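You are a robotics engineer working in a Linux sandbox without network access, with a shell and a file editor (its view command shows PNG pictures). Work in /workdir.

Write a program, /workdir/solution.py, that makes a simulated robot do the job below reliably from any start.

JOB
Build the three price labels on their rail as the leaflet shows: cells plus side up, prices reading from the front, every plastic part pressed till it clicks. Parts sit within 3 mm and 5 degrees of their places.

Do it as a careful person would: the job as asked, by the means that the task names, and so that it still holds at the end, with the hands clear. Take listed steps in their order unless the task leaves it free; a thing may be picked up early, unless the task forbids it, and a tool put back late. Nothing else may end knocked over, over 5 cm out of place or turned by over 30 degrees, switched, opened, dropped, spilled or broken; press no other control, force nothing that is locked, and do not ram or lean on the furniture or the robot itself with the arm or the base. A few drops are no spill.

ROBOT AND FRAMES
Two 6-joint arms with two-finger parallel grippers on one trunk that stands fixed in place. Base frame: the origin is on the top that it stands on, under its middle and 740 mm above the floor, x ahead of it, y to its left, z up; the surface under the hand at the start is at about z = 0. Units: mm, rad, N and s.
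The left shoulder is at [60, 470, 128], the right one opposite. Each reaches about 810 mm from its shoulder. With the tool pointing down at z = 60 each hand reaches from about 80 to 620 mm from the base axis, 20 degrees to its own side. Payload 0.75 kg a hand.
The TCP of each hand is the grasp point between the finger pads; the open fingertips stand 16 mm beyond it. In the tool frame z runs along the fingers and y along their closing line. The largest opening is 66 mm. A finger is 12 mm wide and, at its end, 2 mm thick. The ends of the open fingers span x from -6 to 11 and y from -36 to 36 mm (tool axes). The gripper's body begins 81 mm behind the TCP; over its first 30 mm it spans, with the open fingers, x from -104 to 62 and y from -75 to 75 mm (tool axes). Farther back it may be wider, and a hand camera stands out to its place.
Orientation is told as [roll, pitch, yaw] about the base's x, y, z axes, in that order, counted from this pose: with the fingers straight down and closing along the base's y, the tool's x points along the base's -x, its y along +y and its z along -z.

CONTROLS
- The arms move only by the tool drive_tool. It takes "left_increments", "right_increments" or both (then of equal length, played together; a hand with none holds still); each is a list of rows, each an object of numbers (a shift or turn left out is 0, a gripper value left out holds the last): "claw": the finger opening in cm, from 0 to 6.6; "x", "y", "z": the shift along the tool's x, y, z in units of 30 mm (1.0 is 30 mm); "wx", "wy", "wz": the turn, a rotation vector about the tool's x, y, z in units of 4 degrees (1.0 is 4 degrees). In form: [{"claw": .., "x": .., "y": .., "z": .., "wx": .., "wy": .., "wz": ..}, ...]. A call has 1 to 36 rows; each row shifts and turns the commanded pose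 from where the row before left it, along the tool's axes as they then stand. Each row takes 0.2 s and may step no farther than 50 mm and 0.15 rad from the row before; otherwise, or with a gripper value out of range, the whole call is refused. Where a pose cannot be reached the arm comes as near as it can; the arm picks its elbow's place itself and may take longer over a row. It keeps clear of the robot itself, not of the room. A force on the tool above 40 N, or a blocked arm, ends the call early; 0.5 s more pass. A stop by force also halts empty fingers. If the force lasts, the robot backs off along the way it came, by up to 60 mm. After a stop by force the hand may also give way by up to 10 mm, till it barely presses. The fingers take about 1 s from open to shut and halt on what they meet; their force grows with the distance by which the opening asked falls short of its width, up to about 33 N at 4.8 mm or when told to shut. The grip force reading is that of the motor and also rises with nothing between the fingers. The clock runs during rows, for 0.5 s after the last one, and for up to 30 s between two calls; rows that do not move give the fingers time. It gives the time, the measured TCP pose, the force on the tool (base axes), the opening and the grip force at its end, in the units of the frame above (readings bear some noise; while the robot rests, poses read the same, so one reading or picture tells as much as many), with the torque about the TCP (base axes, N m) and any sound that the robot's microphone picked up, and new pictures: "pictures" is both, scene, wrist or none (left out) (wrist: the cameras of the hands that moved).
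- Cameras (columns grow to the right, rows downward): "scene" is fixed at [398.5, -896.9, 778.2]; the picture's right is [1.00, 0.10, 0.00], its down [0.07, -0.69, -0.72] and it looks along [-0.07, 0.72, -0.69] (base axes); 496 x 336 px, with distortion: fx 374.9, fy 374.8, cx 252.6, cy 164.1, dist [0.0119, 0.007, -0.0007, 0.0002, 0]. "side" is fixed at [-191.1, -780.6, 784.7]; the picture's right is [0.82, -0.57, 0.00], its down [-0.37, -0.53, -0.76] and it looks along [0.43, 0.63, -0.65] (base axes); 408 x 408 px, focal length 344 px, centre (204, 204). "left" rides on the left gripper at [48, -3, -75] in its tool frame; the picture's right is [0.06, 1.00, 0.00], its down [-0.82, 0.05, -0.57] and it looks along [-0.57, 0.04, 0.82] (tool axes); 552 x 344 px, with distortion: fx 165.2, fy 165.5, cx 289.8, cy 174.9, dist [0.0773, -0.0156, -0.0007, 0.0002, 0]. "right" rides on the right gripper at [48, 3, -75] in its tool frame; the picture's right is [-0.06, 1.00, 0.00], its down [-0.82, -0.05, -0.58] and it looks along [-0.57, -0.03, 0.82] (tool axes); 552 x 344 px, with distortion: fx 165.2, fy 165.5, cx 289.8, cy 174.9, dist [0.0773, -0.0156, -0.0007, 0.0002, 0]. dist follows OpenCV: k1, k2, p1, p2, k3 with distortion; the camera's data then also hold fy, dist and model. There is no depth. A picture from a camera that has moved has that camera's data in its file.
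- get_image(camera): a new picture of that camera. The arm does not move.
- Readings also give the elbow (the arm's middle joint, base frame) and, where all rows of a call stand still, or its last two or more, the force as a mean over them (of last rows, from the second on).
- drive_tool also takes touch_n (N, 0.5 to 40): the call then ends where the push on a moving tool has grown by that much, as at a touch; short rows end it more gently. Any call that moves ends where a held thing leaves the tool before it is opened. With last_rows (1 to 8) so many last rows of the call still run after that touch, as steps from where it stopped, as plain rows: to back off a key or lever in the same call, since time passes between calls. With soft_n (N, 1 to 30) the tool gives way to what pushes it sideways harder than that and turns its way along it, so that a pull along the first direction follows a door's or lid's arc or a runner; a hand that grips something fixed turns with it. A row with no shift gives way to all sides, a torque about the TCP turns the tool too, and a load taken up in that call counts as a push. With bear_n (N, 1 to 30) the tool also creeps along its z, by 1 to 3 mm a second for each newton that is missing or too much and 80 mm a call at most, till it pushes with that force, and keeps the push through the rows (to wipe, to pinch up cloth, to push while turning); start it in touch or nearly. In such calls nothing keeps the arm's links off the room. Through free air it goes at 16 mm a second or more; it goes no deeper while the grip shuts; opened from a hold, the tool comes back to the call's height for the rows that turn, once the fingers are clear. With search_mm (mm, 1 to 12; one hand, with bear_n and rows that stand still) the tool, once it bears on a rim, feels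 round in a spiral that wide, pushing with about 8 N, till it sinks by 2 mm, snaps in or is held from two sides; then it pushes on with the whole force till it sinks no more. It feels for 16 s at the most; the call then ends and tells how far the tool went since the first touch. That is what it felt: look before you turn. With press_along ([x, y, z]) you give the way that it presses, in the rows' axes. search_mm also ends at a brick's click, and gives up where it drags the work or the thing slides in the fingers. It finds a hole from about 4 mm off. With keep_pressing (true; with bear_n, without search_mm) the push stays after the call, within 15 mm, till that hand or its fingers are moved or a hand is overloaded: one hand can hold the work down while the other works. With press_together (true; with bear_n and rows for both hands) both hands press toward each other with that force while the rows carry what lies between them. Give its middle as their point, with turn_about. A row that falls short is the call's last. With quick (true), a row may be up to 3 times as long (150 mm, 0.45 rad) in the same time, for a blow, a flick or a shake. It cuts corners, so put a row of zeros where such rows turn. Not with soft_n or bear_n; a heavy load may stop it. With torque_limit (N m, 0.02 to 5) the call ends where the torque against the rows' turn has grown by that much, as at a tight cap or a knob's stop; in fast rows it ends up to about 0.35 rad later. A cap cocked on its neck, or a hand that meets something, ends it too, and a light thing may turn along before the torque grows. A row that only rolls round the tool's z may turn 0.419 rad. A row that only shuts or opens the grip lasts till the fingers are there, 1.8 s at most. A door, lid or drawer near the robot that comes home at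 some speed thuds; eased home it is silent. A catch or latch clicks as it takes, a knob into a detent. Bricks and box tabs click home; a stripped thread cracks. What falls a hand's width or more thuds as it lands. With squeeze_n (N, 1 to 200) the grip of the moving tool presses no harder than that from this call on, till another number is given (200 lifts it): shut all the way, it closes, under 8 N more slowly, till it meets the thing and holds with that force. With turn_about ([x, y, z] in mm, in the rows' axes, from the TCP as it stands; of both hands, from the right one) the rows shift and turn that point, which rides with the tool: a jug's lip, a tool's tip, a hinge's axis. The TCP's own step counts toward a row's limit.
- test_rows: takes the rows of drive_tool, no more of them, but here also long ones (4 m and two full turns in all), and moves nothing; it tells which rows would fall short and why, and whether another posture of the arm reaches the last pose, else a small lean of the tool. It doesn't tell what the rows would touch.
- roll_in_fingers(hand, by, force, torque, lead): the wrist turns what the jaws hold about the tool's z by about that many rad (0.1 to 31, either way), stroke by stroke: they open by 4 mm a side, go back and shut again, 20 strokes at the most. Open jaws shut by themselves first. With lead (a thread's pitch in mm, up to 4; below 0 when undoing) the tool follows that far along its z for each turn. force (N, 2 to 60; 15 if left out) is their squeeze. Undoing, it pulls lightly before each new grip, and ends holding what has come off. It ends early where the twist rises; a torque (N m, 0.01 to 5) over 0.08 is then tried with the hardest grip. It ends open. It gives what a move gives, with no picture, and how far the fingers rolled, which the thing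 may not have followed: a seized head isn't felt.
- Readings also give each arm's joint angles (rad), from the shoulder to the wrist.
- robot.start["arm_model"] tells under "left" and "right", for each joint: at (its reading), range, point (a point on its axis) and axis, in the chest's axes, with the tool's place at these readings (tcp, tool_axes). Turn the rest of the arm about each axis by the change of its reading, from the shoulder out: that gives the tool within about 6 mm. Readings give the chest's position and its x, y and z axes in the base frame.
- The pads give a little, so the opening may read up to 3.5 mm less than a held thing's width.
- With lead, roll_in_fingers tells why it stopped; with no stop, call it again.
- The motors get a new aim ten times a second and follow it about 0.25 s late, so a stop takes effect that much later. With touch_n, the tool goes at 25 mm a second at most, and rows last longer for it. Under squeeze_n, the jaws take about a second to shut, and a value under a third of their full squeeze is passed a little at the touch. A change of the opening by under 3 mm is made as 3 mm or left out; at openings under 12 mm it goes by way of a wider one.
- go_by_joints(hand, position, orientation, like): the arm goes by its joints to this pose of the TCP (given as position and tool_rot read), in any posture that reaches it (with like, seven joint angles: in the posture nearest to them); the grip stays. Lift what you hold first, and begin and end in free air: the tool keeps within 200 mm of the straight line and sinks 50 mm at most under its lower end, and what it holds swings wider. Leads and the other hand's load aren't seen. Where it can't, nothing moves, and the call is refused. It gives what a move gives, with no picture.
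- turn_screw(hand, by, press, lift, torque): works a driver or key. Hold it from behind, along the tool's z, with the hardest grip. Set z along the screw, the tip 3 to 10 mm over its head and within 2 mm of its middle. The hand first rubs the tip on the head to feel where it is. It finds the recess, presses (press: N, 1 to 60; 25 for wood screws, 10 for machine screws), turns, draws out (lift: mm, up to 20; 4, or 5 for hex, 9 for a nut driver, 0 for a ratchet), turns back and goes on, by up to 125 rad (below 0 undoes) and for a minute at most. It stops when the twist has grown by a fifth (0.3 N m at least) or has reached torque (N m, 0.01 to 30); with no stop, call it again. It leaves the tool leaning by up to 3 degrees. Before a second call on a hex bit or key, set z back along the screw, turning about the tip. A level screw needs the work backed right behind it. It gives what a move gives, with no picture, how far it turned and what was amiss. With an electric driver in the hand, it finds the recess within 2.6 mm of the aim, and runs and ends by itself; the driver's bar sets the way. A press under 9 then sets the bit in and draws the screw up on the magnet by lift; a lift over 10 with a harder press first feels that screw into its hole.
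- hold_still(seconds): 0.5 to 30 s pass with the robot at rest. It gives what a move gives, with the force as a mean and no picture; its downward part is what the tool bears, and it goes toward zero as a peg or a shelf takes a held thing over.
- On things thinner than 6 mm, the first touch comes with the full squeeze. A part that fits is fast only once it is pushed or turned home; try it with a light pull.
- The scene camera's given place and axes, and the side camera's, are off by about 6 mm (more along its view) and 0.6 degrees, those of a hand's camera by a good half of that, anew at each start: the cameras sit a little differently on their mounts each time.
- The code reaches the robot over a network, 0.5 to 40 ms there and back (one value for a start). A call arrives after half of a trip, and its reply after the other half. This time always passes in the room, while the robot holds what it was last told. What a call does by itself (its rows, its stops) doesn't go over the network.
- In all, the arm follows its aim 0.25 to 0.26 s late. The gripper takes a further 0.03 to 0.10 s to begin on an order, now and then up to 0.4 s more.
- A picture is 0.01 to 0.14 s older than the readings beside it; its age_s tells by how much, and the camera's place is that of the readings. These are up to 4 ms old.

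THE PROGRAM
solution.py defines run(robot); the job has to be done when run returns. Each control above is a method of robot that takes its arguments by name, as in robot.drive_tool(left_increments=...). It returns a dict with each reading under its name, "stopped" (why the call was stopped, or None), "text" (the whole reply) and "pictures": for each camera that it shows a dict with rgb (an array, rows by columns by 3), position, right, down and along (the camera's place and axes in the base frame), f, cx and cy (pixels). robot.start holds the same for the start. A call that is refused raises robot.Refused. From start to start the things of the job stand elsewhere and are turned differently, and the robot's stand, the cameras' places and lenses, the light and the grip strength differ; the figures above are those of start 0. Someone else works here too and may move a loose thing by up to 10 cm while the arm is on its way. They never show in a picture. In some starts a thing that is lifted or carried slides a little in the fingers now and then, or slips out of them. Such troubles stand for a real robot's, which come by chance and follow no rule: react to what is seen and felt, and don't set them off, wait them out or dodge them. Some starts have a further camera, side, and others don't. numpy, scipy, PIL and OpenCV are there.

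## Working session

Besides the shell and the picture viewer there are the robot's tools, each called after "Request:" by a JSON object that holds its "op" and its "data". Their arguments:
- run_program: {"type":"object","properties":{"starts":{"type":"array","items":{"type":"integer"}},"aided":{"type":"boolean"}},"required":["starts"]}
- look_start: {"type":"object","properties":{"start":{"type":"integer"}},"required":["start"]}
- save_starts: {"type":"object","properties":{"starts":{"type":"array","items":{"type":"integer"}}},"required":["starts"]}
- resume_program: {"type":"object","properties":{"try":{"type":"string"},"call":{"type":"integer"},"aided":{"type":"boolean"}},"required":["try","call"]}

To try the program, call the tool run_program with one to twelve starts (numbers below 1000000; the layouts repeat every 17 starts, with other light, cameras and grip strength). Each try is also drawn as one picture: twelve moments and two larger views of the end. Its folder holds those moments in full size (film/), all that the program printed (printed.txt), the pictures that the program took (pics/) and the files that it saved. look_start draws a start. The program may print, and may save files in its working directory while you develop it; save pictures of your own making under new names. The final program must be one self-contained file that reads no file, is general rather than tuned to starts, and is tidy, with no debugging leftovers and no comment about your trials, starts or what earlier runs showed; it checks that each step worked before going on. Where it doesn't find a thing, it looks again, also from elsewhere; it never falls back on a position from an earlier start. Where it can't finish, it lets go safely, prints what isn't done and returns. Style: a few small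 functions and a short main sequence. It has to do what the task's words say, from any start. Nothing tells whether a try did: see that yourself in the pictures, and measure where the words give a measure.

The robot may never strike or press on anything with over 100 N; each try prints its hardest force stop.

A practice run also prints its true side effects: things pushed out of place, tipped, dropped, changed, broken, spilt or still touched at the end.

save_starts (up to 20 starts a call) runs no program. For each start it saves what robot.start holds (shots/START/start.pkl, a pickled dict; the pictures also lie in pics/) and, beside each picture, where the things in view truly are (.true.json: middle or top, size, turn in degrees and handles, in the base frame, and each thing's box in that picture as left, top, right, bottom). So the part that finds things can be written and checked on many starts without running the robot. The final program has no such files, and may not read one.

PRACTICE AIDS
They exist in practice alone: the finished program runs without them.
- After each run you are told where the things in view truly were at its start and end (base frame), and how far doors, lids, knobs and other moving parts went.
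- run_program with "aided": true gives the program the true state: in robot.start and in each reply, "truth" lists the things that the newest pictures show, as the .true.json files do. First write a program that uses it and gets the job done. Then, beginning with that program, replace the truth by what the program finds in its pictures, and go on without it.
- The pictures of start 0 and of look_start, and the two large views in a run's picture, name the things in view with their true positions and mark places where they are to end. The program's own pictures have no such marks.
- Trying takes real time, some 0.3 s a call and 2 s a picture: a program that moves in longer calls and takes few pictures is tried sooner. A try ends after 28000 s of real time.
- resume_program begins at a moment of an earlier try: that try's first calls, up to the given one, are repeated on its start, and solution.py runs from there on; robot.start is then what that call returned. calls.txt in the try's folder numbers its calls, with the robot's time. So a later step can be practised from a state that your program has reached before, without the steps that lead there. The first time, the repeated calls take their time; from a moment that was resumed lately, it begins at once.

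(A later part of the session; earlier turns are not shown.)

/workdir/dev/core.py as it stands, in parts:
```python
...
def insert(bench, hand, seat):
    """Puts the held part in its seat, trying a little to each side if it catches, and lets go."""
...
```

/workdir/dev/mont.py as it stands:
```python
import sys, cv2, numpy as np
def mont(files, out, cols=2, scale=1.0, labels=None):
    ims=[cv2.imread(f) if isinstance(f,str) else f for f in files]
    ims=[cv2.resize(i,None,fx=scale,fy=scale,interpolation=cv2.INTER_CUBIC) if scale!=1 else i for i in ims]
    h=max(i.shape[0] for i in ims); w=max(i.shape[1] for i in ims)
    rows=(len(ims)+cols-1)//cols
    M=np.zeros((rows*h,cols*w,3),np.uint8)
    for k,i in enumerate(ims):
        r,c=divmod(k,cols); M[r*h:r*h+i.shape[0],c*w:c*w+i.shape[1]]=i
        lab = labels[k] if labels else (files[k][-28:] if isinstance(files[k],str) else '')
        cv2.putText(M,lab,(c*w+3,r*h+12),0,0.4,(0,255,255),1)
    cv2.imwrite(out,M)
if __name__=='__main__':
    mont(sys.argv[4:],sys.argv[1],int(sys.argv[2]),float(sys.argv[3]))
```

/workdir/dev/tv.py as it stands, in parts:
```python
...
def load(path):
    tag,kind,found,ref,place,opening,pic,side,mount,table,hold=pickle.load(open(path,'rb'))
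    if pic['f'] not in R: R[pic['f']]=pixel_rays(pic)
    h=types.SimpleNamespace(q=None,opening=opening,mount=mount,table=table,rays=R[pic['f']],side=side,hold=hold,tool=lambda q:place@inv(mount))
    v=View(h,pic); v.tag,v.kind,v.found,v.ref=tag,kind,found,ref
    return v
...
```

View /workdir/v/a.png

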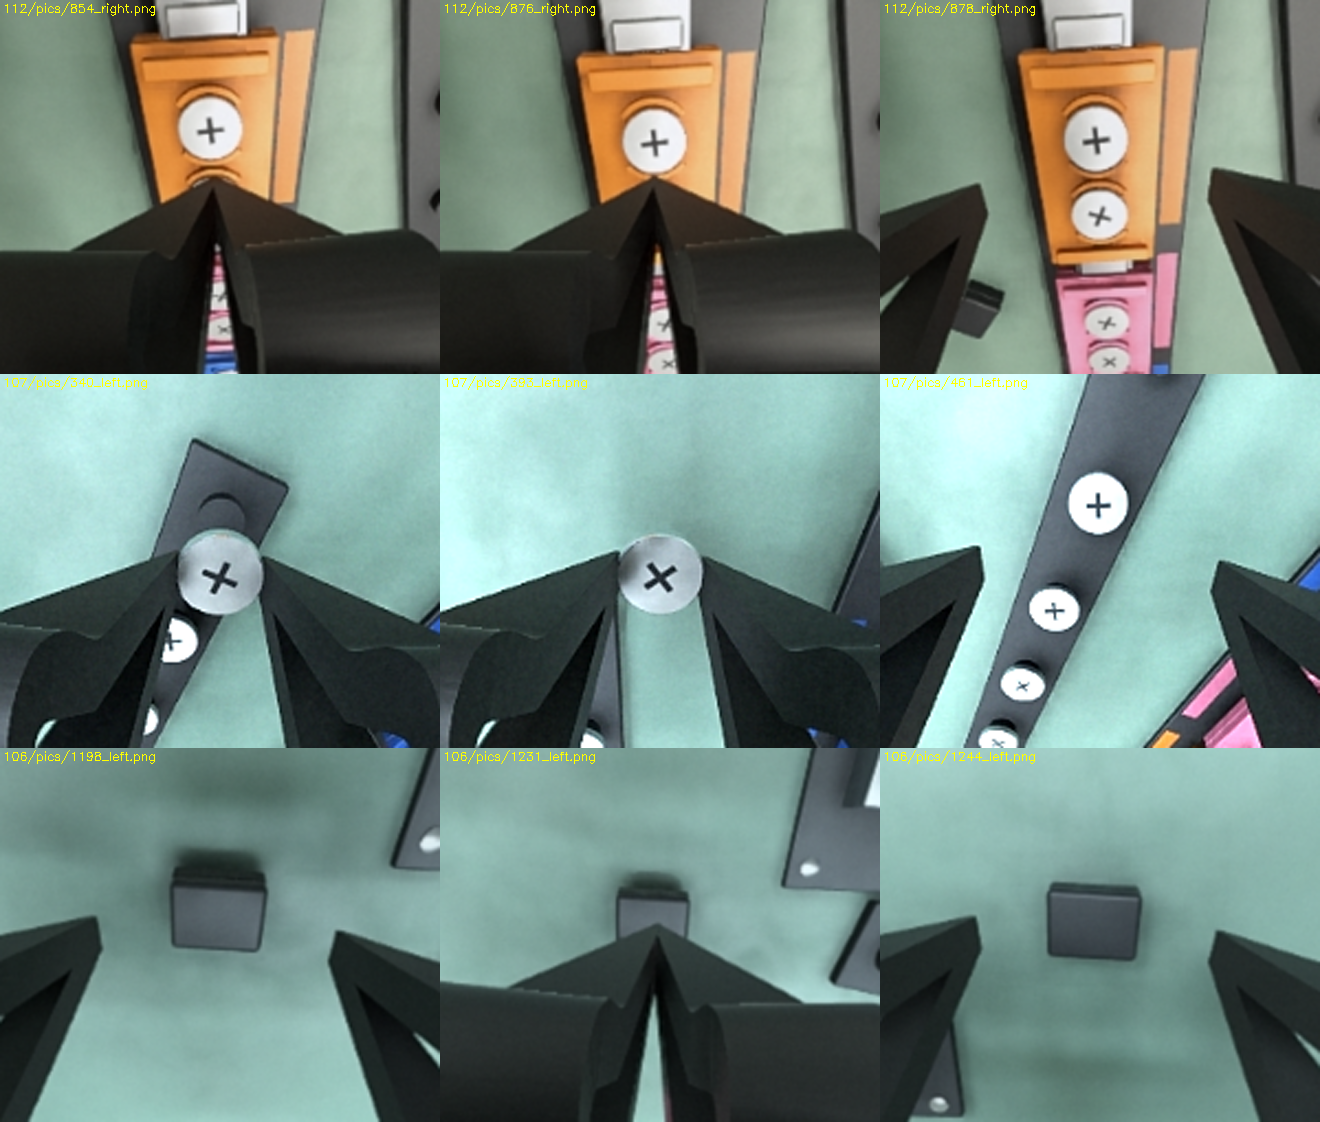

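```bash
cd /workdir; python -c "print([(s,s%17) for s in (114,115,116,117,118,5001,77777,31415,271828,424242,90210,60003)])"
```

```text
[(114, 12), (115, 13), (116, 14), (117, 15), (118, 16), (5001, 3), (77777, 2), (31415, 16), (271828, 15), (424242, 7), (90210, 8), (60003, 10)]
```

Request:
{"op": "run_program", "data": {"starts": [114,115,116,117,118,5001,77777,31415,271828,424242,90210,60003]}}

```text
start 114: the program ran to its end; ended at 1428 s after 1183 calls; force stops 0; side effects: none; picture: runs/042_start114/film.png
truly, at the start (base frame, mm): coin cell middle [157.0, 71.0, 19.0], turned -102.0 degrees; coin cell middle [146.0, 16.0, 19.0], turned -77.0 degrees; coin cell middle [134.0, -39.0, 19.0], turned -77.0 degrees; coin cell middle [123.0, -93.0, 19.0], turned -52.0 degrees; coin cell middle [112.0, -148.0, 19.0], turned -52.0 degrees; coin cell middle [100.0, -203.0, 19.0], turned -27.0 degrees; blue label back middle [336.0, -77.0, 9.0], turned -75.0 degrees; blue price display middle [355.0, -459.0, 6.0], turned 13.0 degrees; pink label back middle [185.0, 186.0, 9.0], turned -146.0 degrees; pink price display middle [346.0, -351.0, 6.0], turned 8.0 degrees; orange label back middle [293.0, 283.0, 9.0], turned -94.0 degrees; orange price display middle [360.0, -218.0, 6.0], turned 0.0 degrees; black end cap middle [174.0, 291.0, 9.0], turned 174.0 degrees; black end cap middle [186.0, -514.0, 9.0], turned -37.0 degrees; price rail leaflet middle [529.0, -123.0, 133.0], turned -89.0 degrees; cell holder middle [129.0, -66.0, 8.0], turned -102.0 degrees
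truly, at the end (base frame, mm): coin cell middle [230.0, 6.0, 31.0], turned -102.0 degrees; coin cell middle [230.0, -27.0, 31.0], turned -77.0 degrees; coin cell middle [230.0, -93.0, 31.0], turned -9.0 degrees; coin cell middle [230.0, -126.0, 31.0], turned -32.0 degrees; coin cell middle [230.0, -193.0, 31.0], turned -30.0 degrees; coin cell middle [230.0, -226.0, 31.0], turned -5.0 degrees; blue label back middle [230.0, -10.0, 24.0], turned -90.0 degrees; blue price display middle [230.0, -10.0, 34.0], turned -90.0 degrees; pink label back middle [230.0, -110.0, 24.0], turned -90.0 degrees; pink price display middle [230.0, -110.0, 34.0], turned -90.0 degrees; orange label back middle [230.0, -210.0, 24.0], turned -90.0 degrees; orange price display middle [230.0, -210.0, 34.0], turned -90.0 degrees; black end cap middle [230.0, 59.0, 31.0], turned 90.0 degrees; black end cap middle [230.0, -279.0, 31.0], turned 90.0 degrees; green banded wipes roll middle [290.0, 435.0, 51.0], turned -90.0 degrees; purple banded wipes roll middle [290.0, 525.0, 51.0], turned 50.0 degrees

start 115: the program ran to its end; ended at 1345 s after 1140 calls; force stops 0; side effects: none; picture: runs/042_start115/film.png
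truly, at the start (base frame, mm): coin cell middle [126.0, 112.0, 19.0], turned -68.0 degrees; coin cell middle [147.0, 60.0, 19.0], turned -43.0 degrees; coin cell middle [167.0, 8.0, 19.0], turned -43.0 degrees; coin cell middle [188.0, -44.0, 19.0], turned -18.0 degrees; coin cell middle [209.0, -96.0, 19.0], turned -18.0 degrees; coin cell middle [230.0, -148.0, 19.0], turned 7.0 degrees; blue label back middle [456.0, 315.0, 9.0], turned 147.0 degrees; blue price display middle [328.0, -423.0, 6.0], turned 41.0 degrees; pink label back middle [134.0, 267.0, 9.0], turned -157.0 degrees; pink price display middle [232.0, -297.0, 6.0], turned 35.0 degrees; orange label back middle [464.0, 135.0, 9.0], turned -119.0 degrees; orange price display middle [452.0, -177.0, 6.0], turned -2.0 degrees; black end cap middle [67.0, 166.0, 9.0], turned -11.0 degrees; black end cap middle [568.0, -352.0, 9.0], turned 55.0 degrees; cell holder middle [178.0, -18.0, 8.0], turned -68.0 degrees; price rail leaflet middle [626.0, -6.0, 133.0], turned -91.0 degrees
truly, at the end (base frame, mm): coin cell middle [330.0, 107.0, 31.0], turned -114.0 degrees; coin cell middle [330.0, 74.0, 31.0], turned -65.0 degrees; coin cell middle [330.0, 7.0, 31.0], turned -43.0 degrees; coin cell middle [330.0, -26.0, 31.0], turned -14.0 degrees; coin cell middle [330.0, -93.0, 31.0], turned -16.0 degrees; coin cell middle [330.0, -126.0, 31.0], turned 7.0 degrees; blue label back middle [330.0, 90.0, 24.0], turned 90.0 degrees; blue price display middle [330.0, 90.0, 34.0], turned -90.0 degrees; pink label back middle [330.0, -10.0, 24.0], turned 90.0 degrees; pink price display middle [330.0, -10.0, 34.0], turned -90.0 degrees; orange label back middle [330.0, -110.0, 24.0], turned -90.0 degrees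; orange price display middle [330.0, -110.0, 34.0], turned -90.0 degrees; black end cap middle [330.0, 159.0, 31.0], turned -90.0 degrees; black end cap middle [330.0, -179.0, 31.0], turned -91.0 degrees; purple spout cap middle [285.0, 535.0, 7.0], turned -90.0 degrees; green banded wipes roll middle [390.0, 535.0, 51.0], turned -90.0 degrees
cell: it is not held well

start 116: the program ran to its end; ended at 1912 s after 1578 calls; force stops 0; side effects: none; picture: runs/042_start116/film.png
truly, at the start (base frame, mm): coin cell middle [267.0, 203.0, 19.0], turned -95.0 degrees; coin cell middle [261.0, 148.0, 19.0], turned -70.0 degrees; coin cell middle [256.0, 92.0, 19.0], turned -70.0 degrees; coin cell middle [251.0, 36.0, 19.0], turned -45.0 degrees; coin cell middle [246.0, -20.0, 19.0], turned -45.0 degrees; coin cell middle [241.0, -75.0, 19.0], turned -20.0 degrees; blue label back middle [428.0, 297.0, 9.0], turned 59.0 degrees; blue price display middle [551.0, -375.0, 6.0], turned -144.0 degrees; pink label back middle [457.0, 165.0, 9.0], turned -163.0 degrees; pink price display middle [217.0, -441.0, 6.0], turned 114.0 degrees; orange label back middle [247.0, 335.0, 9.0], turned 85.0 degrees; orange price display middle [345.0, -270.0, 6.0], turned 23.0 degrees; black end cap middle [130.0, 111.0, 9.0], turned -155.0 degrees; black end cap middle [427.0, -120.0, 9.0], turned 88.0 degrees; cell holder middle [254.0, 64.0, 8.0], turned -95.0 degrees; price rail leaflet middle [626.0, -34.0, 133.0], turned -89.0 degrees
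truly, at the end (base frame, mm): coin cell middle [330.0, 106.0, 31.0], turned -97.0 degrees; coin cell middle [330.0, 74.0, 31.0], turned -72.0 degrees; coin cell middle [330.0, 7.0, 31.0], turned -72.0 degrees; coin cell middle [330.0, -26.0, 31.0], turned -46.0 degrees; coin cell middle [330.0, -93.0, 31.0], turned -45.0 degrees; coin cell middle [330.0, -126.0, 31.0], turned -17.0 degrees; blue label back middle [330.0, 90.0, 24.0], turned -90.0 degrees; blue price display middle [330.0, 90.0, 34.0], turned -90.0 degrees; pink label back middle [330.0, -10.0, 24.0], turned 90.0 degrees; pink price display middle [198.0, -417.0, 6.0], turned 114.0 degrees; orange label back middle [330.0, -110.0, 24.0], turned -90.0 degrees; orange price display middle [345.0, -270.0, 6.0], turned 23.0 degrees; black end cap middle [130.0, 111.0, 9.0], turned -155.0 degrees; black end cap middle [427.0, -120.0, 9.0], turned 88.0 degrees; purple spout cap middle [285.0, 535.0, 7.0], turned -90.0 degrees; green banded wipes roll middle [390.0, 535.0, 51.0], turned -90.0 degrees
pink display: it is not held well
pink display: it is not as it was last seen
pink display: it is out of reach
pink display: it is out of reach
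pink display: it is out of reach
pink display: it is out of reach
pink display: it is out of reach
pink display: it is out of reach
pink display: it is out of reach
pink display: it is not as it was last seen
pink display: it is out of reach
pink display: it is out of reach
Not done: pink display at 0 mm along the rail
Not done: orange display at -100 mm along the rail
Not done: end cap at 169 mm along the rail
Not done: end cap at -169 mm along the rail

start 117: the program ran to its end; ended at 1402 s after 1186 calls; force stops 0; side effects: none; picture: runs/042_start117/film.png
truly, at the start (base frame, mm): coin cell middle [190.0, 108.0, 19.0], turned -94.0 degrees; coin cell middle [185.0, 52.0, 19.0], turned -69.0 degrees; coin cell middle [181.0, -4.0, 19.0], turned -69.0 degrees; coin cell middle [177.0, -59.0, 19.0], turned -44.0 degrees; coin cell middle [173.0, -115.0, 19.0], turned -44.0 degrees; coin cell middle [169.0, -171.0, 19.0], turned -19.0 degrees; blue label back middle [320.0, 212.0, 9.0], turned -180.0 degrees; blue price display middle [439.0, -352.0, 6.0], turned 164.0 degrees; pink label back middle [439.0, 1.0, 9.0], turned -157.0 degrees; pink price display middle [239.0, -343.0, 6.0], turned 0.0 degrees; orange label back middle [471.0, 252.0, 9.0], turned -126.0 degrees; orange price display middle [423.0, -192.0, 6.0], turned -104.0 degrees; black end cap middle [66.0, 128.0, 9.0], turned -74.0 degrees; black end cap middle [105.0, -183.0, 9.0], turned -165.0 degrees; cell holder middle [179.0, -32.0, 8.0], turned -94.0 degrees; price rail leaflet middle [606.0, -110.0, 133.0], turned -91.0 degrees
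truly, at the end (base frame, mm): coin cell middle [330.0, 56.0, 31.0], turned -95.0 degrees; coin cell middle [330.0, 23.0, 31.0], turned -71.0 degrees; coin cell middle [330.0, -43.0, 31.0], turned -70.0 degrees; coin cell middle [330.0, -76.0, 31.0], turned -44.0 degrees; coin cell middle [330.0, -143.0, 31.0], turned -44.0 degrees; coin cell middle [330.0, -177.0, 31.0], turned -19.0 degrees; blue label back middle [330.0, 40.0, 24.0], turned 90.0 degrees; blue price display middle [330.0, 40.0, 34.0], turned -90.0 degrees; pink label back middle [330.0, -60.0, 24.0], turned -90.0 degrees; pink price display middle [330.0, -60.0, 34.0], turned -90.0 degrees; orange label back middle [330.0, -160.0, 24.0], turned -90.0 degrees; orange price display middle [330.0, -160.0, 34.0], turned -90.0 degrees; black end cap middle [330.0, 109.0, 31.0], turned -90.0 degrees; black end cap middle [330.0, -229.0, 31.0], turned 90.0 degrees; purple spout cap middle [285.0, 485.0, 7.0], turned -90.0 degrees; green banded wipes roll middle [390.0, 485.0, 51.0], turned -90.0 degrees
pink back: there is no room for the fingers
pink back: there is no room for the fingers

start 118: the program ran to its end; ended at 1326 s after 1121 calls; force stops 0; side effects: none; picture: runs/042_start118/film.png
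truly, at the start (base frame, mm): coin cell middle [233.0, 180.0, 19.0], turned -103.0 degrees; coin cell middle [221.0, 125.0, 19.0], turned -78.0 degrees; coin cell middle [209.0, 70.0, 19.0], turned -78.0 degrees; coin cell middle [197.0, 16.0, 19.0], turned -53.0 degrees; coin cell middle [184.0, -39.0, 19.0], turned -53.0 degrees; coin cell middle [172.0, -94.0, 19.0], turned -28.0 degrees; blue label back middle [367.0, 463.0, 9.0], turned 44.0 degrees; blue price display middle [434.0, -60.0, 6.0], turned -30.0 degrees; pink label back middle [453.0, 170.0, 9.0], turned 79.0 degrees; pink price display middle [277.0, -370.0, 6.0], turned -174.0 degrees; orange label back middle [382.0, 344.0, 9.0], turned 163.0 degrees; orange price display middle [496.0, -233.0, 6.0], turned 170.0 degrees; black end cap middle [210.0, 278.0, 9.0], turned -23.0 degrees; black end cap middle [71.0, -86.0, 9.0], turned 133.0 degrees; cell holder middle [203.0, 43.0, 8.0], turned -103.0 degrees; price rail leaflet middle [612.0, 94.0, 133.0], turned -93.0 degrees
truly, at the end (base frame, mm): coin cell middle [330.0, 157.0, 31.0], turned -103.0 degrees; coin cell middle [330.0, 123.0, 31.0], turned -77.0 degrees; coin cell middle [330.0, 56.0, 31.0], turned -78.0 degrees; coin cell middle [330.0, 23.0, 31.0], turned -53.0 degrees; coin cell middle [330.0, -43.0, 31.0], turned -53.0 degrees; coin cell middle [330.0, -77.0, 31.0], turned -28.0 degrees; blue label back middle [330.0, 140.0, 24.0], turned -90.0 degrees; blue price display middle [330.0, 140.0, 34.0], turned -90.0 degrees; pink label back middle [330.0, 40.0, 24.0], turned -90.0 degrees; pink price display middle [330.0, 40.0, 34.0], turned -90.0 degrees; orange label back middle [330.0, -60.0, 24.0], turned 90.0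 degrees; orange price display middle [330.0, -60.0, 34.0], turned -90.0 degrees; black end cap middle [330.0, 209.0, 31.0], turned -90.0 degrees; black end cap middle [330.0, -129.0, 31.0], turned -90.0 degrees; purple spout cap middle [285.0, 585.0, 7.0], turned -90.0 degrees; green banded wipes roll middle [390.0, 585.0, 51.0], turned -90.0 degrees

start 5001: the program ran to its end; ended at 1432 s after 1223 calls; force stops 0; side effects: none; picture: runs/042_start5001/film.png
truly, at the start (base frame, mm): coin cell middle [168.0, 28.0, 19.0], turned -91.0 degrees; coin cell middle [167.0, -28.0, 19.0], turned -66.0 degrees; coin cell middle [167.0, -84.0, 19.0], turned -66.0 degrees; coin cell middle [166.0, -140.0, 19.0], turned -41.0 degrees; coin cell middle [166.0, -196.0, 19.0], turned -41.0 degrees; coin cell middle [165.0, -252.0, 19.0], turned -16.0 degrees; blue label back middle [374.0, 264.0, 9.0], turned -170.0 degrees; blue price display middle [415.0, -213.0, 6.0], turned 79.0 degrees; pink label back middle [384.0, 19.0, 9.0], turned 131.0 degrees; pink price display middle [69.0, -304.0, 6.0], turned -134.0 degrees; orange label back middle [157.0, 299.0, 9.0], turned 20.0 degrees; orange price display middle [323.0, -442.0, 6.0], turned 7.0 degrees; black end cap middle [419.0, 113.0, 9.0], turned 86.0 degrees; black end cap middle [443.0, -377.0, 9.0], turned 22.0 degrees; cell holder middle [167.0, -112.0, 8.0], turned -91.0 degrees; price rail leaflet middle [574.0, -42.0, 133.0], turned -89.0 degrees
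truly, at the end (base frame, mm): coin cell middle [280.0, 56.0, 31.0], turned -91.0 degrees; coin cell middle [280.0, 23.0, 31.0], turned -66.0 degrees; coin cell middle [280.0, -43.0, 31.0], turned -65.0 degrees; coin cell middle [280.0, -76.0, 31.0], turned -39.0 degrees; coin cell middle [280.0, -143.0, 31.0], turned -40.0 degrees; coin cell middle [280.0, -177.0, 31.0], turned -14.0 degrees; blue label back middle [280.0, 40.0, 24.0], turned 90.0 degrees; blue price display middle [280.0, 40.0, 34.0], turned -90.0 degrees; pink label back middle [280.0, -60.0, 24.0], turned 90.0 degrees; pink price display middle [280.0, -60.0, 34.0], turned -90.0 degrees; orange label back middle [280.0, -160.0, 24.0], turned 90.0 degrees; orange price display middle [280.0, -160.0, 34.0], turned -90.0 degrees; black end cap middle [280.0, 109.0, 31.0], turned -90.0 degrees; black end cap middle [280.0, -229.0, 31.0], turned 90.0 degrees; green banded wipes roll middle [340.0, 485.0, 51.0], turned -90.0 degrees; purple banded wipes roll middle [340.0, 575.0, 51.0], turned 50.0 degrees
orange display: the fingers do not get down beside it
end cap: it is out of reach

start 77777: the program ran to its end; ended at 1282 s after 1058 calls; force stops 0; side effects: none; picture: runs/042_start77777/film.png
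truly, at the start (base frame, mm): coin cell middle [125.0, -101.0, 19.0], turned -79.0 degrees; coin cell middle [136.0, -156.0, 19.0], turned -54.0 degrees; coin cell middle [147.0, -211.0, 19.0], turned -54.0 degrees; coin cell middle [158.0, -266.0, 19.0], turned -29.0 degrees; coin cell middle [169.0, -321.0, 19.0], turned -29.0 degrees; coin cell middle [180.0, -376.0, 19.0], turned -4.0 degrees; blue label back middle [201.0, 203.0, 9.0], turned -55.0 degrees; blue price display middle [368.0, -348.0, 6.0], turned 103.0 degrees; pink label back middle [312.0, 135.0, 9.0], turned 96.0 degrees; pink price display middle [236.0, -508.0, 6.0], turned -105.0 degrees; orange label back middle [122.0, 28.0, 9.0], turned 92.0 degrees; orange price display middle [468.0, -468.0, 6.0], turned -128.0 degrees; black end cap middle [379.0, -105.0, 9.0], turned -77.0 degrees; black end cap middle [380.0, -226.0, 9.0], turned 38.0 degrees; purple banded wipes roll middle [340.0, 475.0, 51.0], turned 50.0 degrees; green banded wipes roll middle [340.0, 385.0, 51.0], turned -90.0 degrees
truly, at the end (base frame, mm): coin cell middle [280.0, -43.0, 31.0], turned -34.0 degrees; coin cell middle [280.0, -77.0, 31.0], turned -9.0 degrees; coin cell middle [280.0, -143.0, 31.0], turned -55.0 degrees; coin cell middle [280.0, -176.0, 31.0], turned -30.0 degrees; coin cell middle [280.0, -243.0, 31.0], turned 16.0 degrees; coin cell middle [280.0, -276.0, 31.0], turned 42.0 degrees; blue label back middle [280.0, -60.0, 24.0], turned -90.0 degrees; blue price display middle [280.0, -60.0, 34.0], turned -90.0 degrees; pink label back middle [280.0, -160.0, 24.0], turned 90.0 degrees; pink price display middle [280.0, -160.0, 34.0], turned -90.0 degrees; orange label back middle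 [280.0, -260.0, 24.0], turned 90.0 degrees; orange price display middle [280.0, -260.0, 34.0], turned -90.0 degrees; black end cap middle [280.0, 9.0, 31.0], turned -90.0 degrees; black end cap middle [280.0, -329.0, 31.0], turned 90.0 degrees; purple banded wipes roll middle [340.0, 475.0, 51.0], turned 50.0 degrees; green banded wipes roll middle [340.0, 385.0, 51.0], turned -90.0 degrees
end cap: it is not as it was last seen

start 31415: the program ran to its end; ended at 1321 s after 1074 calls; force stops 0; side effects: none; picture: runs/042_start31415/film.png
truly, at the start (base frame, mm): coin cell middle [233.0, 180.0, 19.0], turned -102.0 degrees; coin cell middle [221.0, 125.0, 19.0], turned -77.0 degrees; coin cell middle [209.0, 70.0, 19.0], turned -77.0 degrees; coin cell middle [197.0, 16.0, 19.0], turned -52.0 degrees; coin cell middle [184.0, -39.0, 19.0], turned -52.0 degrees; coin cell middle [172.0, -94.0, 19.0], turned -27.0 degrees; blue label back middle [367.0, 463.0, 9.0], turned 44.0 degrees; blue price display middle [434.0, -60.0, 6.0], turned -30.0 degrees; pink label back middle [453.0, 170.0, 9.0], turned 79.0 degrees; pink price display middle [277.0, -369.0, 6.0], turned -174.0 degrees; orange label back middle [381.0, 344.0, 9.0], turned 163.0 degrees; orange price display middle [496.0, -233.0, 6.0], turned 170.0 degrees; black end cap middle [210.0, 278.0, 9.0], turned -23.0 degrees; black end cap middle [71.0, -86.0, 9.0], turned 133.0 degrees; cell holder middle [203.0, 43.0, 8.0], turned -102.0 degrees; green banded wipes roll middle [390.0, 585.0, 51.0], turned -90.0 degrees
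truly, at the end (base frame, mm): coin cell middle [330.0, 157.0, 31.0], turned -103.0 degrees; coin cell middle [330.0, 123.0, 31.0], turned -78.0 degrees; coin cell middle [330.0, 57.0, 31.0], turned -78.0 degrees; coin cell middle [330.0, 23.0, 31.0], turned -54.0 degrees; coin cell middle [330.0, -43.0, 31.0], turned -52.0 degrees; coin cell middle [330.0, -76.0, 31.0], turned -30.0 degrees; blue label back middle [330.0, 140.0, 24.0], turned -90.0 degrees; blue price display middle [330.0, 140.0, 34.0], turned -90.0 degrees; pink label back middle [330.0, 40.0, 24.0], turned -90.0 degrees; pink price display middle [330.0, 40.0, 34.0], turned -90.0 degrees; orange label back middle [330.0, -60.0, 24.0], turned 90.0 degrees; orange price display middle [330.0, -60.0, 34.0], turned -90.0 degrees; black end cap middle [330.0, 209.0, 31.0], turned -90.0 degrees; black end cap middle [330.0, -129.0, 31.0], turned -90.0 degrees; purple spout cap middle [285.0, 585.0, 7.0], turned -90.0 degrees; green banded wipes roll middle [390.0, 585.0, 51.0], turned -90.0 degrees

start 271828: the program ran to its end; ended at 1473 s after 1225 calls; force stops 0; side effects: none; picture: runs/042_start271828/film.png
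truly, at the start (base frame, mm): coin cell middle [190.0, 108.0, 19.0], turned -94.0 degrees; coin cell middle [185.0, 52.0, 19.0], turned -69.0 degrees; coin cell middle [181.0, -4.0, 19.0], turned -69.0 degrees; coin cell middle [177.0, -59.0, 19.0], turned -44.0 degrees; coin cell middle [173.0, -115.0, 19.0], turned -44.0 degrees; coin cell middle [169.0, -171.0, 19.0], turned -19.0 degrees; blue label back middle [320.0, 212.0, 9.0], turned -180.0 degrees; blue price display middle [439.0, -352.0, 6.0], turned 164.0 degrees; pink label back middle [439.0, 1.0, 9.0], turned -157.0 degrees; pink price display middle [239.0, -343.0, 6.0], turned 0.0 degrees; orange label back middle [471.0, 252.0, 9.0], turned -126.0 degrees; orange price display middle [423.0, -192.0, 6.0], turned -104.0 degrees; black end cap middle [66.0, 128.0, 9.0], turned -74.0 degrees; black end cap middle [105.0, -183.0, 9.0], turned -165.0 degrees; cell holder middle [179.0, -32.0, 8.0], turned -94.0 degrees; price rail leaflet middle [606.0, -110.0, 133.0], turned -91.0 degrees
truly, at the end (base frame, mm): coin cell middle [330.0, 56.0, 31.0], turned -95.0 degrees; coin cell middle [330.0, 23.0, 31.0], turned -69.0 degrees; coin cell middle [330.0, -43.0, 31.0], turned -69.0 degrees; coin cell middle [330.0, -76.0, 31.0], turned -45.0 degrees; coin cell middle [330.0, -144.0, 31.0], turned -43.0 degrees; coin cell middle [330.0, -177.0, 31.0], turned -19.0 degrees; blue label back middle [330.0, 40.0, 24.0], turned 90.0 degrees; blue price display middle [330.0, 40.0, 34.0], turned -90.0 degrees; pink label back middle [330.0, -60.0, 24.0], turned -90.0 degrees; pink price display middle [330.0, -60.0, 34.0], turned -90.0 degrees; orange label back middle [330.0, -160.0, 24.0], turned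 -90.0 degrees; orange price display middle [330.0, -160.0, 34.0], turned -90.0 degrees; black end cap middle [330.0, 109.0, 31.0], turned -90.0 degrees; black end cap middle [330.0, -229.0, 31.0], turned -90.0 degrees; purple spout cap middle [285.0, 485.0, 7.0], turned -90.0 degrees; green banded wipes roll middle [390.0, 485.0, 51.0], turned -90.0 degrees

start 424242: the program ran to its end; ended at 1421 s after 1184 calls; force stops 0; side effects: none; picture: runs/042_start424242/film.png
truly, at the start (base frame, mm): coin cell middle [178.0, 41.0, 19.0], turned -83.0 degrees; coin cell middle [185.0, -14.0, 19.0], turned -58.0 degrees; coin cell middle [193.0, -70.0, 19.0], turned -58.0 degrees; coin cell middle [200.0, -126.0, 19.0], turned -33.0 degrees; coin cell middle [207.0, -181.0, 19.0], turned -33.0 degrees; coin cell middle [214.0, -237.0, 19.0], turned -8.0 degrees; blue label back middle [375.0, 305.0, 9.0], turned -139.0 degrees; blue price display middle [444.0, -323.0, 6.0], turned 168.0 degrees; pink label back middle [248.0, 163.0, 9.0], turned -176.0 degrees; pink price display middle [326.0, -402.0, 6.0], turned -119.0 degrees; orange label back middle [225.0, 298.0, 9.0], turned -171.0 degrees; orange price display middle [180.0, -578.0, 6.0], turned -150.0 degrees; black end cap middle [527.0, 227.0, 9.0], turned 143.0 degrees; black end cap middle [223.0, -391.0, 9.0], turned 173.0 degrees; cell holder middle [196.0, -98.0, 8.0], turned -83.0 degrees; price rail leaflet middle [520.0, -46.0, 133.0], turned -94.0 degrees
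truly, at the end (base frame, mm): coin cell middle [330.0, 7.0, 31.0], turned -81.0 degrees; coin cell middle [330.0, -26.0, 31.0], turned -57.0 degrees; coin cell middle [330.0, -94.0, 31.0], turned -57.0 degrees; coin cell middle [330.0, -126.0, 31.0], turned -33.0 degrees; coin cell middle [330.0, -193.0, 31.0], turned -33.0 degrees; coin cell middle [330.0, -226.0, 31.0], turned -9.0 degrees; blue label back middle [330.0, -10.0, 24.0], turned -90.0 degrees; blue price display middle [330.0, -10.0, 34.0], turned -90.0 degrees; pink label back middle [330.0, -110.0, 24.0], turned -90.0 degrees; pink price display middle [330.0, -110.0, 34.0], turned -90.0 degrees; orange label back middle [330.0, -210.0, 24.0], turned -90.0 degrees; orange price display middle [330.0, -210.0, 34.0], turned -90.0 degrees; black end cap middle [330.0, 59.0, 31.0], turned 90.0 degrees; black end cap middle [330.0, -279.0, 31.0], turned 90.0 degrees; purple spout cap middle [285.0, 435.0, 7.0], turned -90.0 degrees; green banded wipes roll middle [390.0, 435.0, 51.0], turned -90.0 degrees
pink display: it is not as it was last seen
end cap: the fingers do not get down beside it

start 90210: the program ran to its end; ended at 1495 s after 1287 calls; force stops 0; side effects: none; picture: runs/042_start90210/film.png
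truly, at the start (base frame, mm): coin cell middle [250.0, -12.0, 19.0], turned -88.0 degrees; coin cell middle [252.0, -68.0, 19.0], turned -63.0 degrees; coin cell middle [254.0, -124.0, 19.0], turned -63.0 degrees; coin cell middle [256.0, -180.0, 19.0], turned -38.0 degrees; coin cell middle [258.0, -236.0, 19.0], turned -38.0 degrees; coin cell middle [259.0, -292.0, 19.0], turned -13.0 degrees; blue label back middle [201.0, 85.0, 9.0], turned -125.0 degrees; blue price display middle [434.0, -499.0, 6.0], turned 25.0 degrees; pink label back middle [314.0, 106.0, 9.0], turned -60.0 degrees; pink price display middle [124.0, -317.0, 6.0], turned 133.0 degrees; orange label back middle [364.0, 248.0, 9.0], turned -16.0 degrees; orange price display middle [427.0, -188.0, 6.0], turned -116.0 degrees; black end cap middle [422.0, -68.0, 9.0], turned -67.0 degrees; black end cap middle [264.0, -445.0, 9.0], turned 60.0 degrees; purple banded wipes roll middle [390.0, 475.0, 51.0], turned 50.0 degrees; green banded wipes roll middle [390.0, 385.0, 51.0], turned -90.0 degrees
truly, at the end (base frame, mm): blue label back middle [330.0, -60.0, 24.0], turned -90.0 degrees; blue price display middle [330.0, -60.0, 34.0], turned -90.0 degrees; pink label back middle [330.0, -160.0, 24.0], turned 90.0 degrees; pink price display middle [330.0, -160.0, 34.0], turned -90.0 degrees; orange label back middle [330.0, -260.0, 24.0], turned 90.0 degrees; orange price display middle [330.0, -260.0, 34.0], turned -90.0 degrees; black end cap middle [330.0, 9.0, 31.0], turned -90.0 degrees; black end cap middle [330.0, -329.0, 31.0], turned 90.0 degrees; yellow spout cap middle [285.0, 475.0, 7.0], turned -90.0 degrees; purple banded wipes roll middle [390.0, 475.0, 51.0], turned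 50.0 degrees; purple spout cap middle [285.0, 385.0, 7.0], turned -90.0 degrees; green spout cap middle [285.0, 565.0, 7.0], turned -90.0 degrees; green banded wipes roll middle [390.0, 385.0, 51.0], turned -90.0 degrees; yellow banded wipes roll middle [390.0, 565.0, 51.0], turned -20.0 degrees; tester sign middle [207.0, 780.0, 28.0], turned -90.0 degrees; cell holder middle [255.0, -152.0, 8.0], turned -88.0 degrees
pink display: the fingers do not get down beside it

start 60003: the program ran to its end; ended at 1347 s after 1128 calls; force stops 0; side effects: none; picture: runs/042_start60003/film.png
truly, at the start (base frame, mm): coin cell middle [173.0, 38.0, 19.0], turned -72.0 degrees; coin cell middle [190.0, -15.0, 19.0], turned -47.0 degrees; coin cell middle [208.0, -68.0, 19.0], turned -47.0 degrees; coin cell middle [225.0, -122.0, 19.0], turned -22.0 degrees; coin cell middle [242.0, -175.0, 19.0], turned -22.0 degrees; coin cell middle [259.0, -228.0, 19.0], turned 3.0 degrees; blue label back middle [438.0, 112.0, 9.0], turned -78.0 degrees; blue price display middle [262.0, -459.0, 6.0], turned 43.0 degrees; pink label back middle [203.0, 310.0, 9.0], turned 26.0 degrees; pink price display middle [342.0, -332.0, 6.0], turned 165.0 degrees; orange label back middle [560.0, 250.0, 9.0], turned -120.0 degrees; orange price display middle [560.0, -344.0, 6.0], turned 84.0 degrees; black end cap middle [389.0, 308.0, 9.0], turned 104.0 degrees; black end cap middle [409.0, -18.0, 9.0], turned -36.0 degrees; cell holder middle [216.0, -95.0, 8.0], turned -72.0 degrees; price rail leaflet middle [608.0, -42.0, 133.0], turned -91.0 degrees
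truly, at the end (base frame, mm): coin cell middle [330.0, -93.0, 31.0], turned -21.0 degrees; coin cell middle [330.0, -126.0, 31.0], turned 4.0 degrees; blue label back middle [330.0, 90.0, 24.0], turned 90.0 degrees; blue price display middle [330.0, 90.0, 34.0], turned -90.0 degrees; pink label back middle [330.0, -10.0, 24.0], turned 90.0 degrees; pink price display middle [330.0, -10.0, 34.0], turned -90.0 degrees; orange label back middle [330.0, -110.0, 24.0], turned 90.0 degrees; orange price display middle [330.0, -110.0, 34.0], turned -90.0 degrees; black end cap middle [330.0, 159.0, 31.0], turned 90.0 degrees; black end cap middle [330.0, -179.0, 31.0], turned 90.0 degrees; purple spout cap middle [285.0, 535.0, 7.0], turned -90.0 degrees; green banded wipes roll middle [390.0, 535.0, 51.0], turned -90.0 degrees; purple banded wipes roll middle [390.0, 625.0, 51.0], turned 50.0 degrees; white post middle [360.0, -740.0, 103.0], turned -90.0 degrees; peg hook middle [250.0, -725.0, 35.0], turned -90.0 degrees; red thumb nut middle [155.0, -745.0, 20.0], turned -90.0 degrees
blue back: it is not as it was last seen
```

```bash
cd /workdir; for s in 116 90210 60003; do echo "== $s"; ls runs/042_start$s/pics | grep -E "png" | sort -n | tr '\n' ' ' | sed 's/\.png//g; s/_left/L/g; s/_right/R/g'; echo; done
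```

```text
== 116
000L 000R 000_scene 000_side 011L 016L 020L 025L 029L 034L 039L 043L 049L 057R 062R 066R 071R 075R 080R 085R 089R 095R 108L 111L 126L 131L 134L 160L 169L 171L 186L 192L 198L 229L 238L 240L 256L 262L 266L 294L 297L 328L 336L 338L 353L 357L 360L 388L 411L 413L 422L 424L 437L 442L 445L 490L 515L 518L 526L 528L 544L 549L 551L 580L 604L 607L 618R 620R 633R 638R 651R 678R 702R 705R 713R 715R 729R 733R 736R 763R 793R 795R 803R 805R 819R 824R 827R 855R 877R 879R 887R 889R 917R 921R 924R 947R 956R 958R 976R 987R 1002L 1007L 1011L 1015L 1019L 1023L 1027L 1034R 1038R 1042R 1046R 1050R 1054R 1059R 1078L 1082L 1086L 1090L 1094L 1099L 1103L 1110R 1114R 1118R 1122R 1126R 1130R 1134R 1160L 1164L 1168L 1172L 1176L 1180L 1184L 1191R 1195R 1199R 1203R 1207R 1211R 1216R 1243L 1247L 1251L 1255L 1259L 1263L 1267L 1275R 1279R 1283R 1287R 1291R 1295R 1299R 1326L 1330L 1334L 1339L 1343L 1347L 1351L 1358R 1362R 1366R 1370R 1374R 1378R 1382R 1402L 1406L 1410L 1414L 1418L 1422L 1426L 1433R 1437R 1441R 1445R 1449R 1453R 1457R 1477L 1481L 1485L 1489L 1493L 1497L 1501L 1508R 1512R 1516R 1520R 1524R 1528R 1532R 1541R 1568L 1572L 1576L 1580L 1584L 1588L 1592L 1599R 1603R 1607R 1611R 1615R 1619R 1623R 
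== 90210
000L 000R 000_scene 000_side 011L 016L 020L 025L 029L 034L 039L 044L 049L 057R 062R 066R 071R 075R 080R 085R 090R 095R 104R 107R 124R 129R 133R 164R 176L 178L 203L 249R 251R 265R 270R 273R 296R 307L 310L 335L 376R 379R 410R 414R 418R 444R 452R 454R 477R 481R 486R 519R 542R 544R 552R 554R 579R 583R 586R 620R 645R 647R 655R 657R 670R 674R 677R 710R 732R 734R 742R 744R 756R 760R 767R 790R 812R 814R 822R 824R 837R 841R 851R 881R 901R 903R 911R 913R 926R 930R 935R 967R 989R 991R 999R 1001R 1012R 1016R 1020R 1045R 1054R 1056R 1070R 1072R 1084R 1114R 1116R 1127R 1132R 1135R 1160R 1168R 1170R 1195R 1199R 1201R 1224R 1233R 1235R 1248R 1253R 1266R 1294R 1302R 1304R 1323R 1327R 1330R 1350R 
== 60003
000L 000R 000_scene 000_side 012L 017L 021L 026L 030L 035L 040L 044L 050L 058R 063R 067R 072R 076R 081R 086R 090R 096R 110L 119L 121L 136L 143L 145L 169L 177L 180L 191L 195L 201L 228L 237L 239L 267L 271L 280L 308L 316L 318L 336L 341L 354L 380L 406L 408L 417L 419L 433L 438L 441L 469L 492L 494L 502L 504L 520L 524L 529L 558L 580L 582L 594R 596R 606R 610R 613R 649R 680R 682R 691R 693R 714R 718R 722R 748R 770R 772R 780R 782R 794R 799R 804R 832R 854R 856R 864R 866R 881R 885R 888R 911R 919R 921R 936R 940R 943R 962R 971R 973R 987R 992R 994R 1023R 1034L 1036L 1048L 1052L 1057L 1082L 1093R 1095R 1108R 1140R 1142R 1156R 1160R 1162R 1189R 
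```

View /workdir/runs/042_start116/film.png

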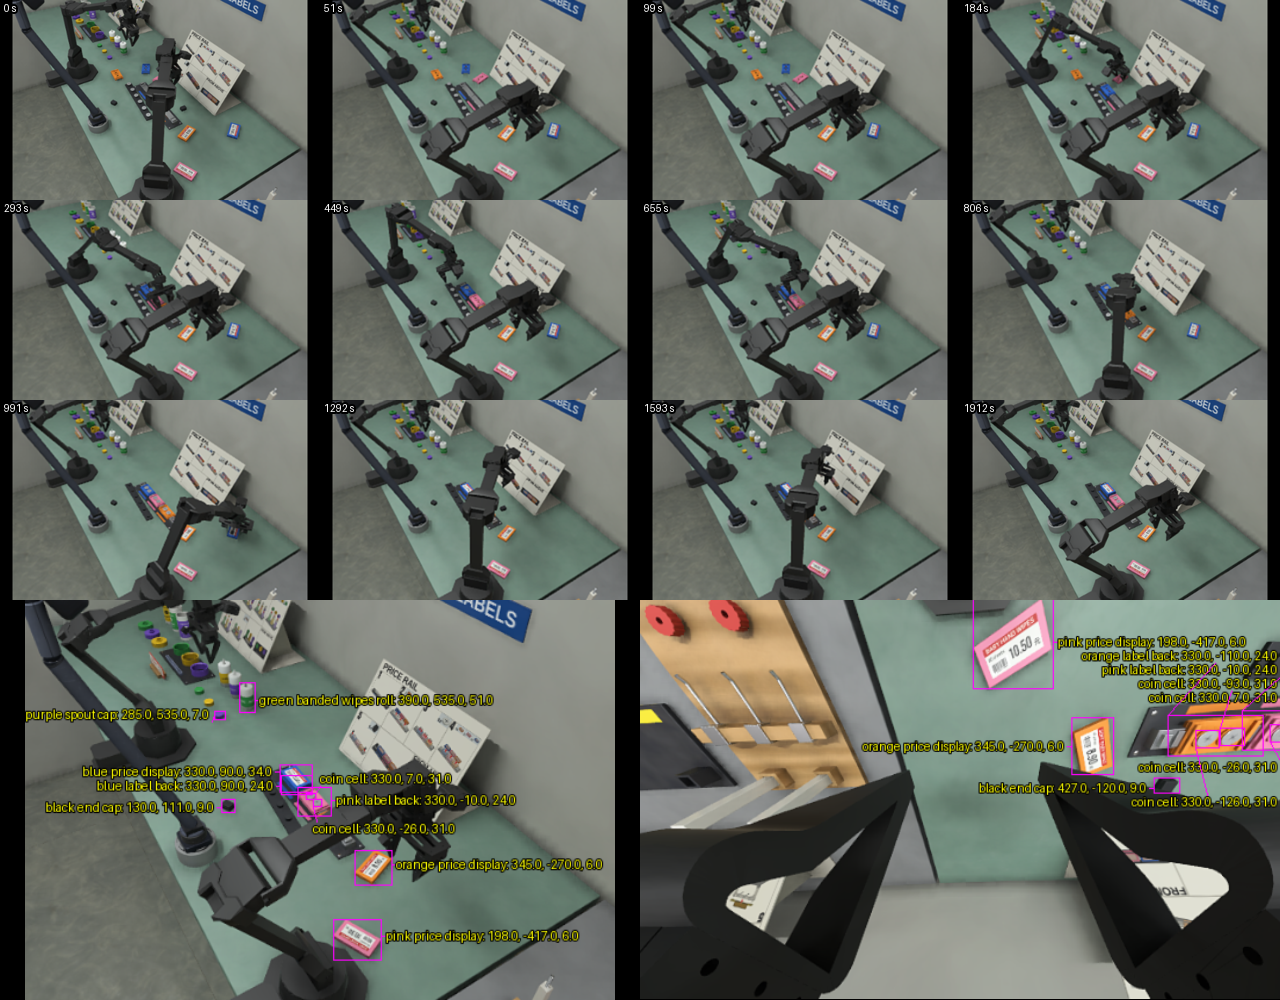

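```bash
cd /workdir && P=runs/042_start; python dev/mont.py v/a.png 3 0.85 ${P}116/pics/956_right.png ${P}116/pics/958_right.png ${P}116/pics/976_right.png ${P}116/pics/987_right.png ${P}116/pics/1541_right.png ${P}116/pics/1046_right.png; for n in 956 958 976 987 1541; do python -c "
import json;d=json.load(open('${P}116/pics/${n}_right.json'));print($n,d['position'],d['along'],d['right'])"; done
python - <<'EOF'
import cv2,sys
sys.path.insert(0,'/workdir/dev'); from mont import mont
P='/workdir/runs/042_start'
def crop(f): return cv2.resize(cv2.imread(P+f)[60:260,200:380],None,fx=1.3,fy=1.3,interpolation=cv2.INTER_CUBIC)
fs=['90210/pics/%d_right.png'%n for n in (544,647,734,814,903,991)]+['60003/pics/%s.png'%n for n in ('408_left','494_left','582_left','682_right','772_right','856_right')]
mont([crop(f) for f in fs],'/workdir/v/b.png',6,1.0,fs)
EOF
```

```text
956 [228.3, -465.9, 162.5] [0.1154, -0.1453, -0.9826] [0.7894, 0.6139, 0.0019]
958 [228.3, -466.7, 125.0] [0.1107, -0.1485, -0.9827] [0.7891, 0.6142, -0.004]
976 [230.0, -466.9, 143.6] [0.0965, -0.1434, -0.985] [0.7875, 0.6162, -0.0126]
987 [276.7, -529.9, 129.4] [-0.5206, 0.6744, -0.5237] [-0.7903, -0.6126, -0.0033]
1541 [196.8, -364.8, 185.6] [-0.0272, 0.3206, -0.9469] [-0.9725, -0.2279, -0.0492]
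```

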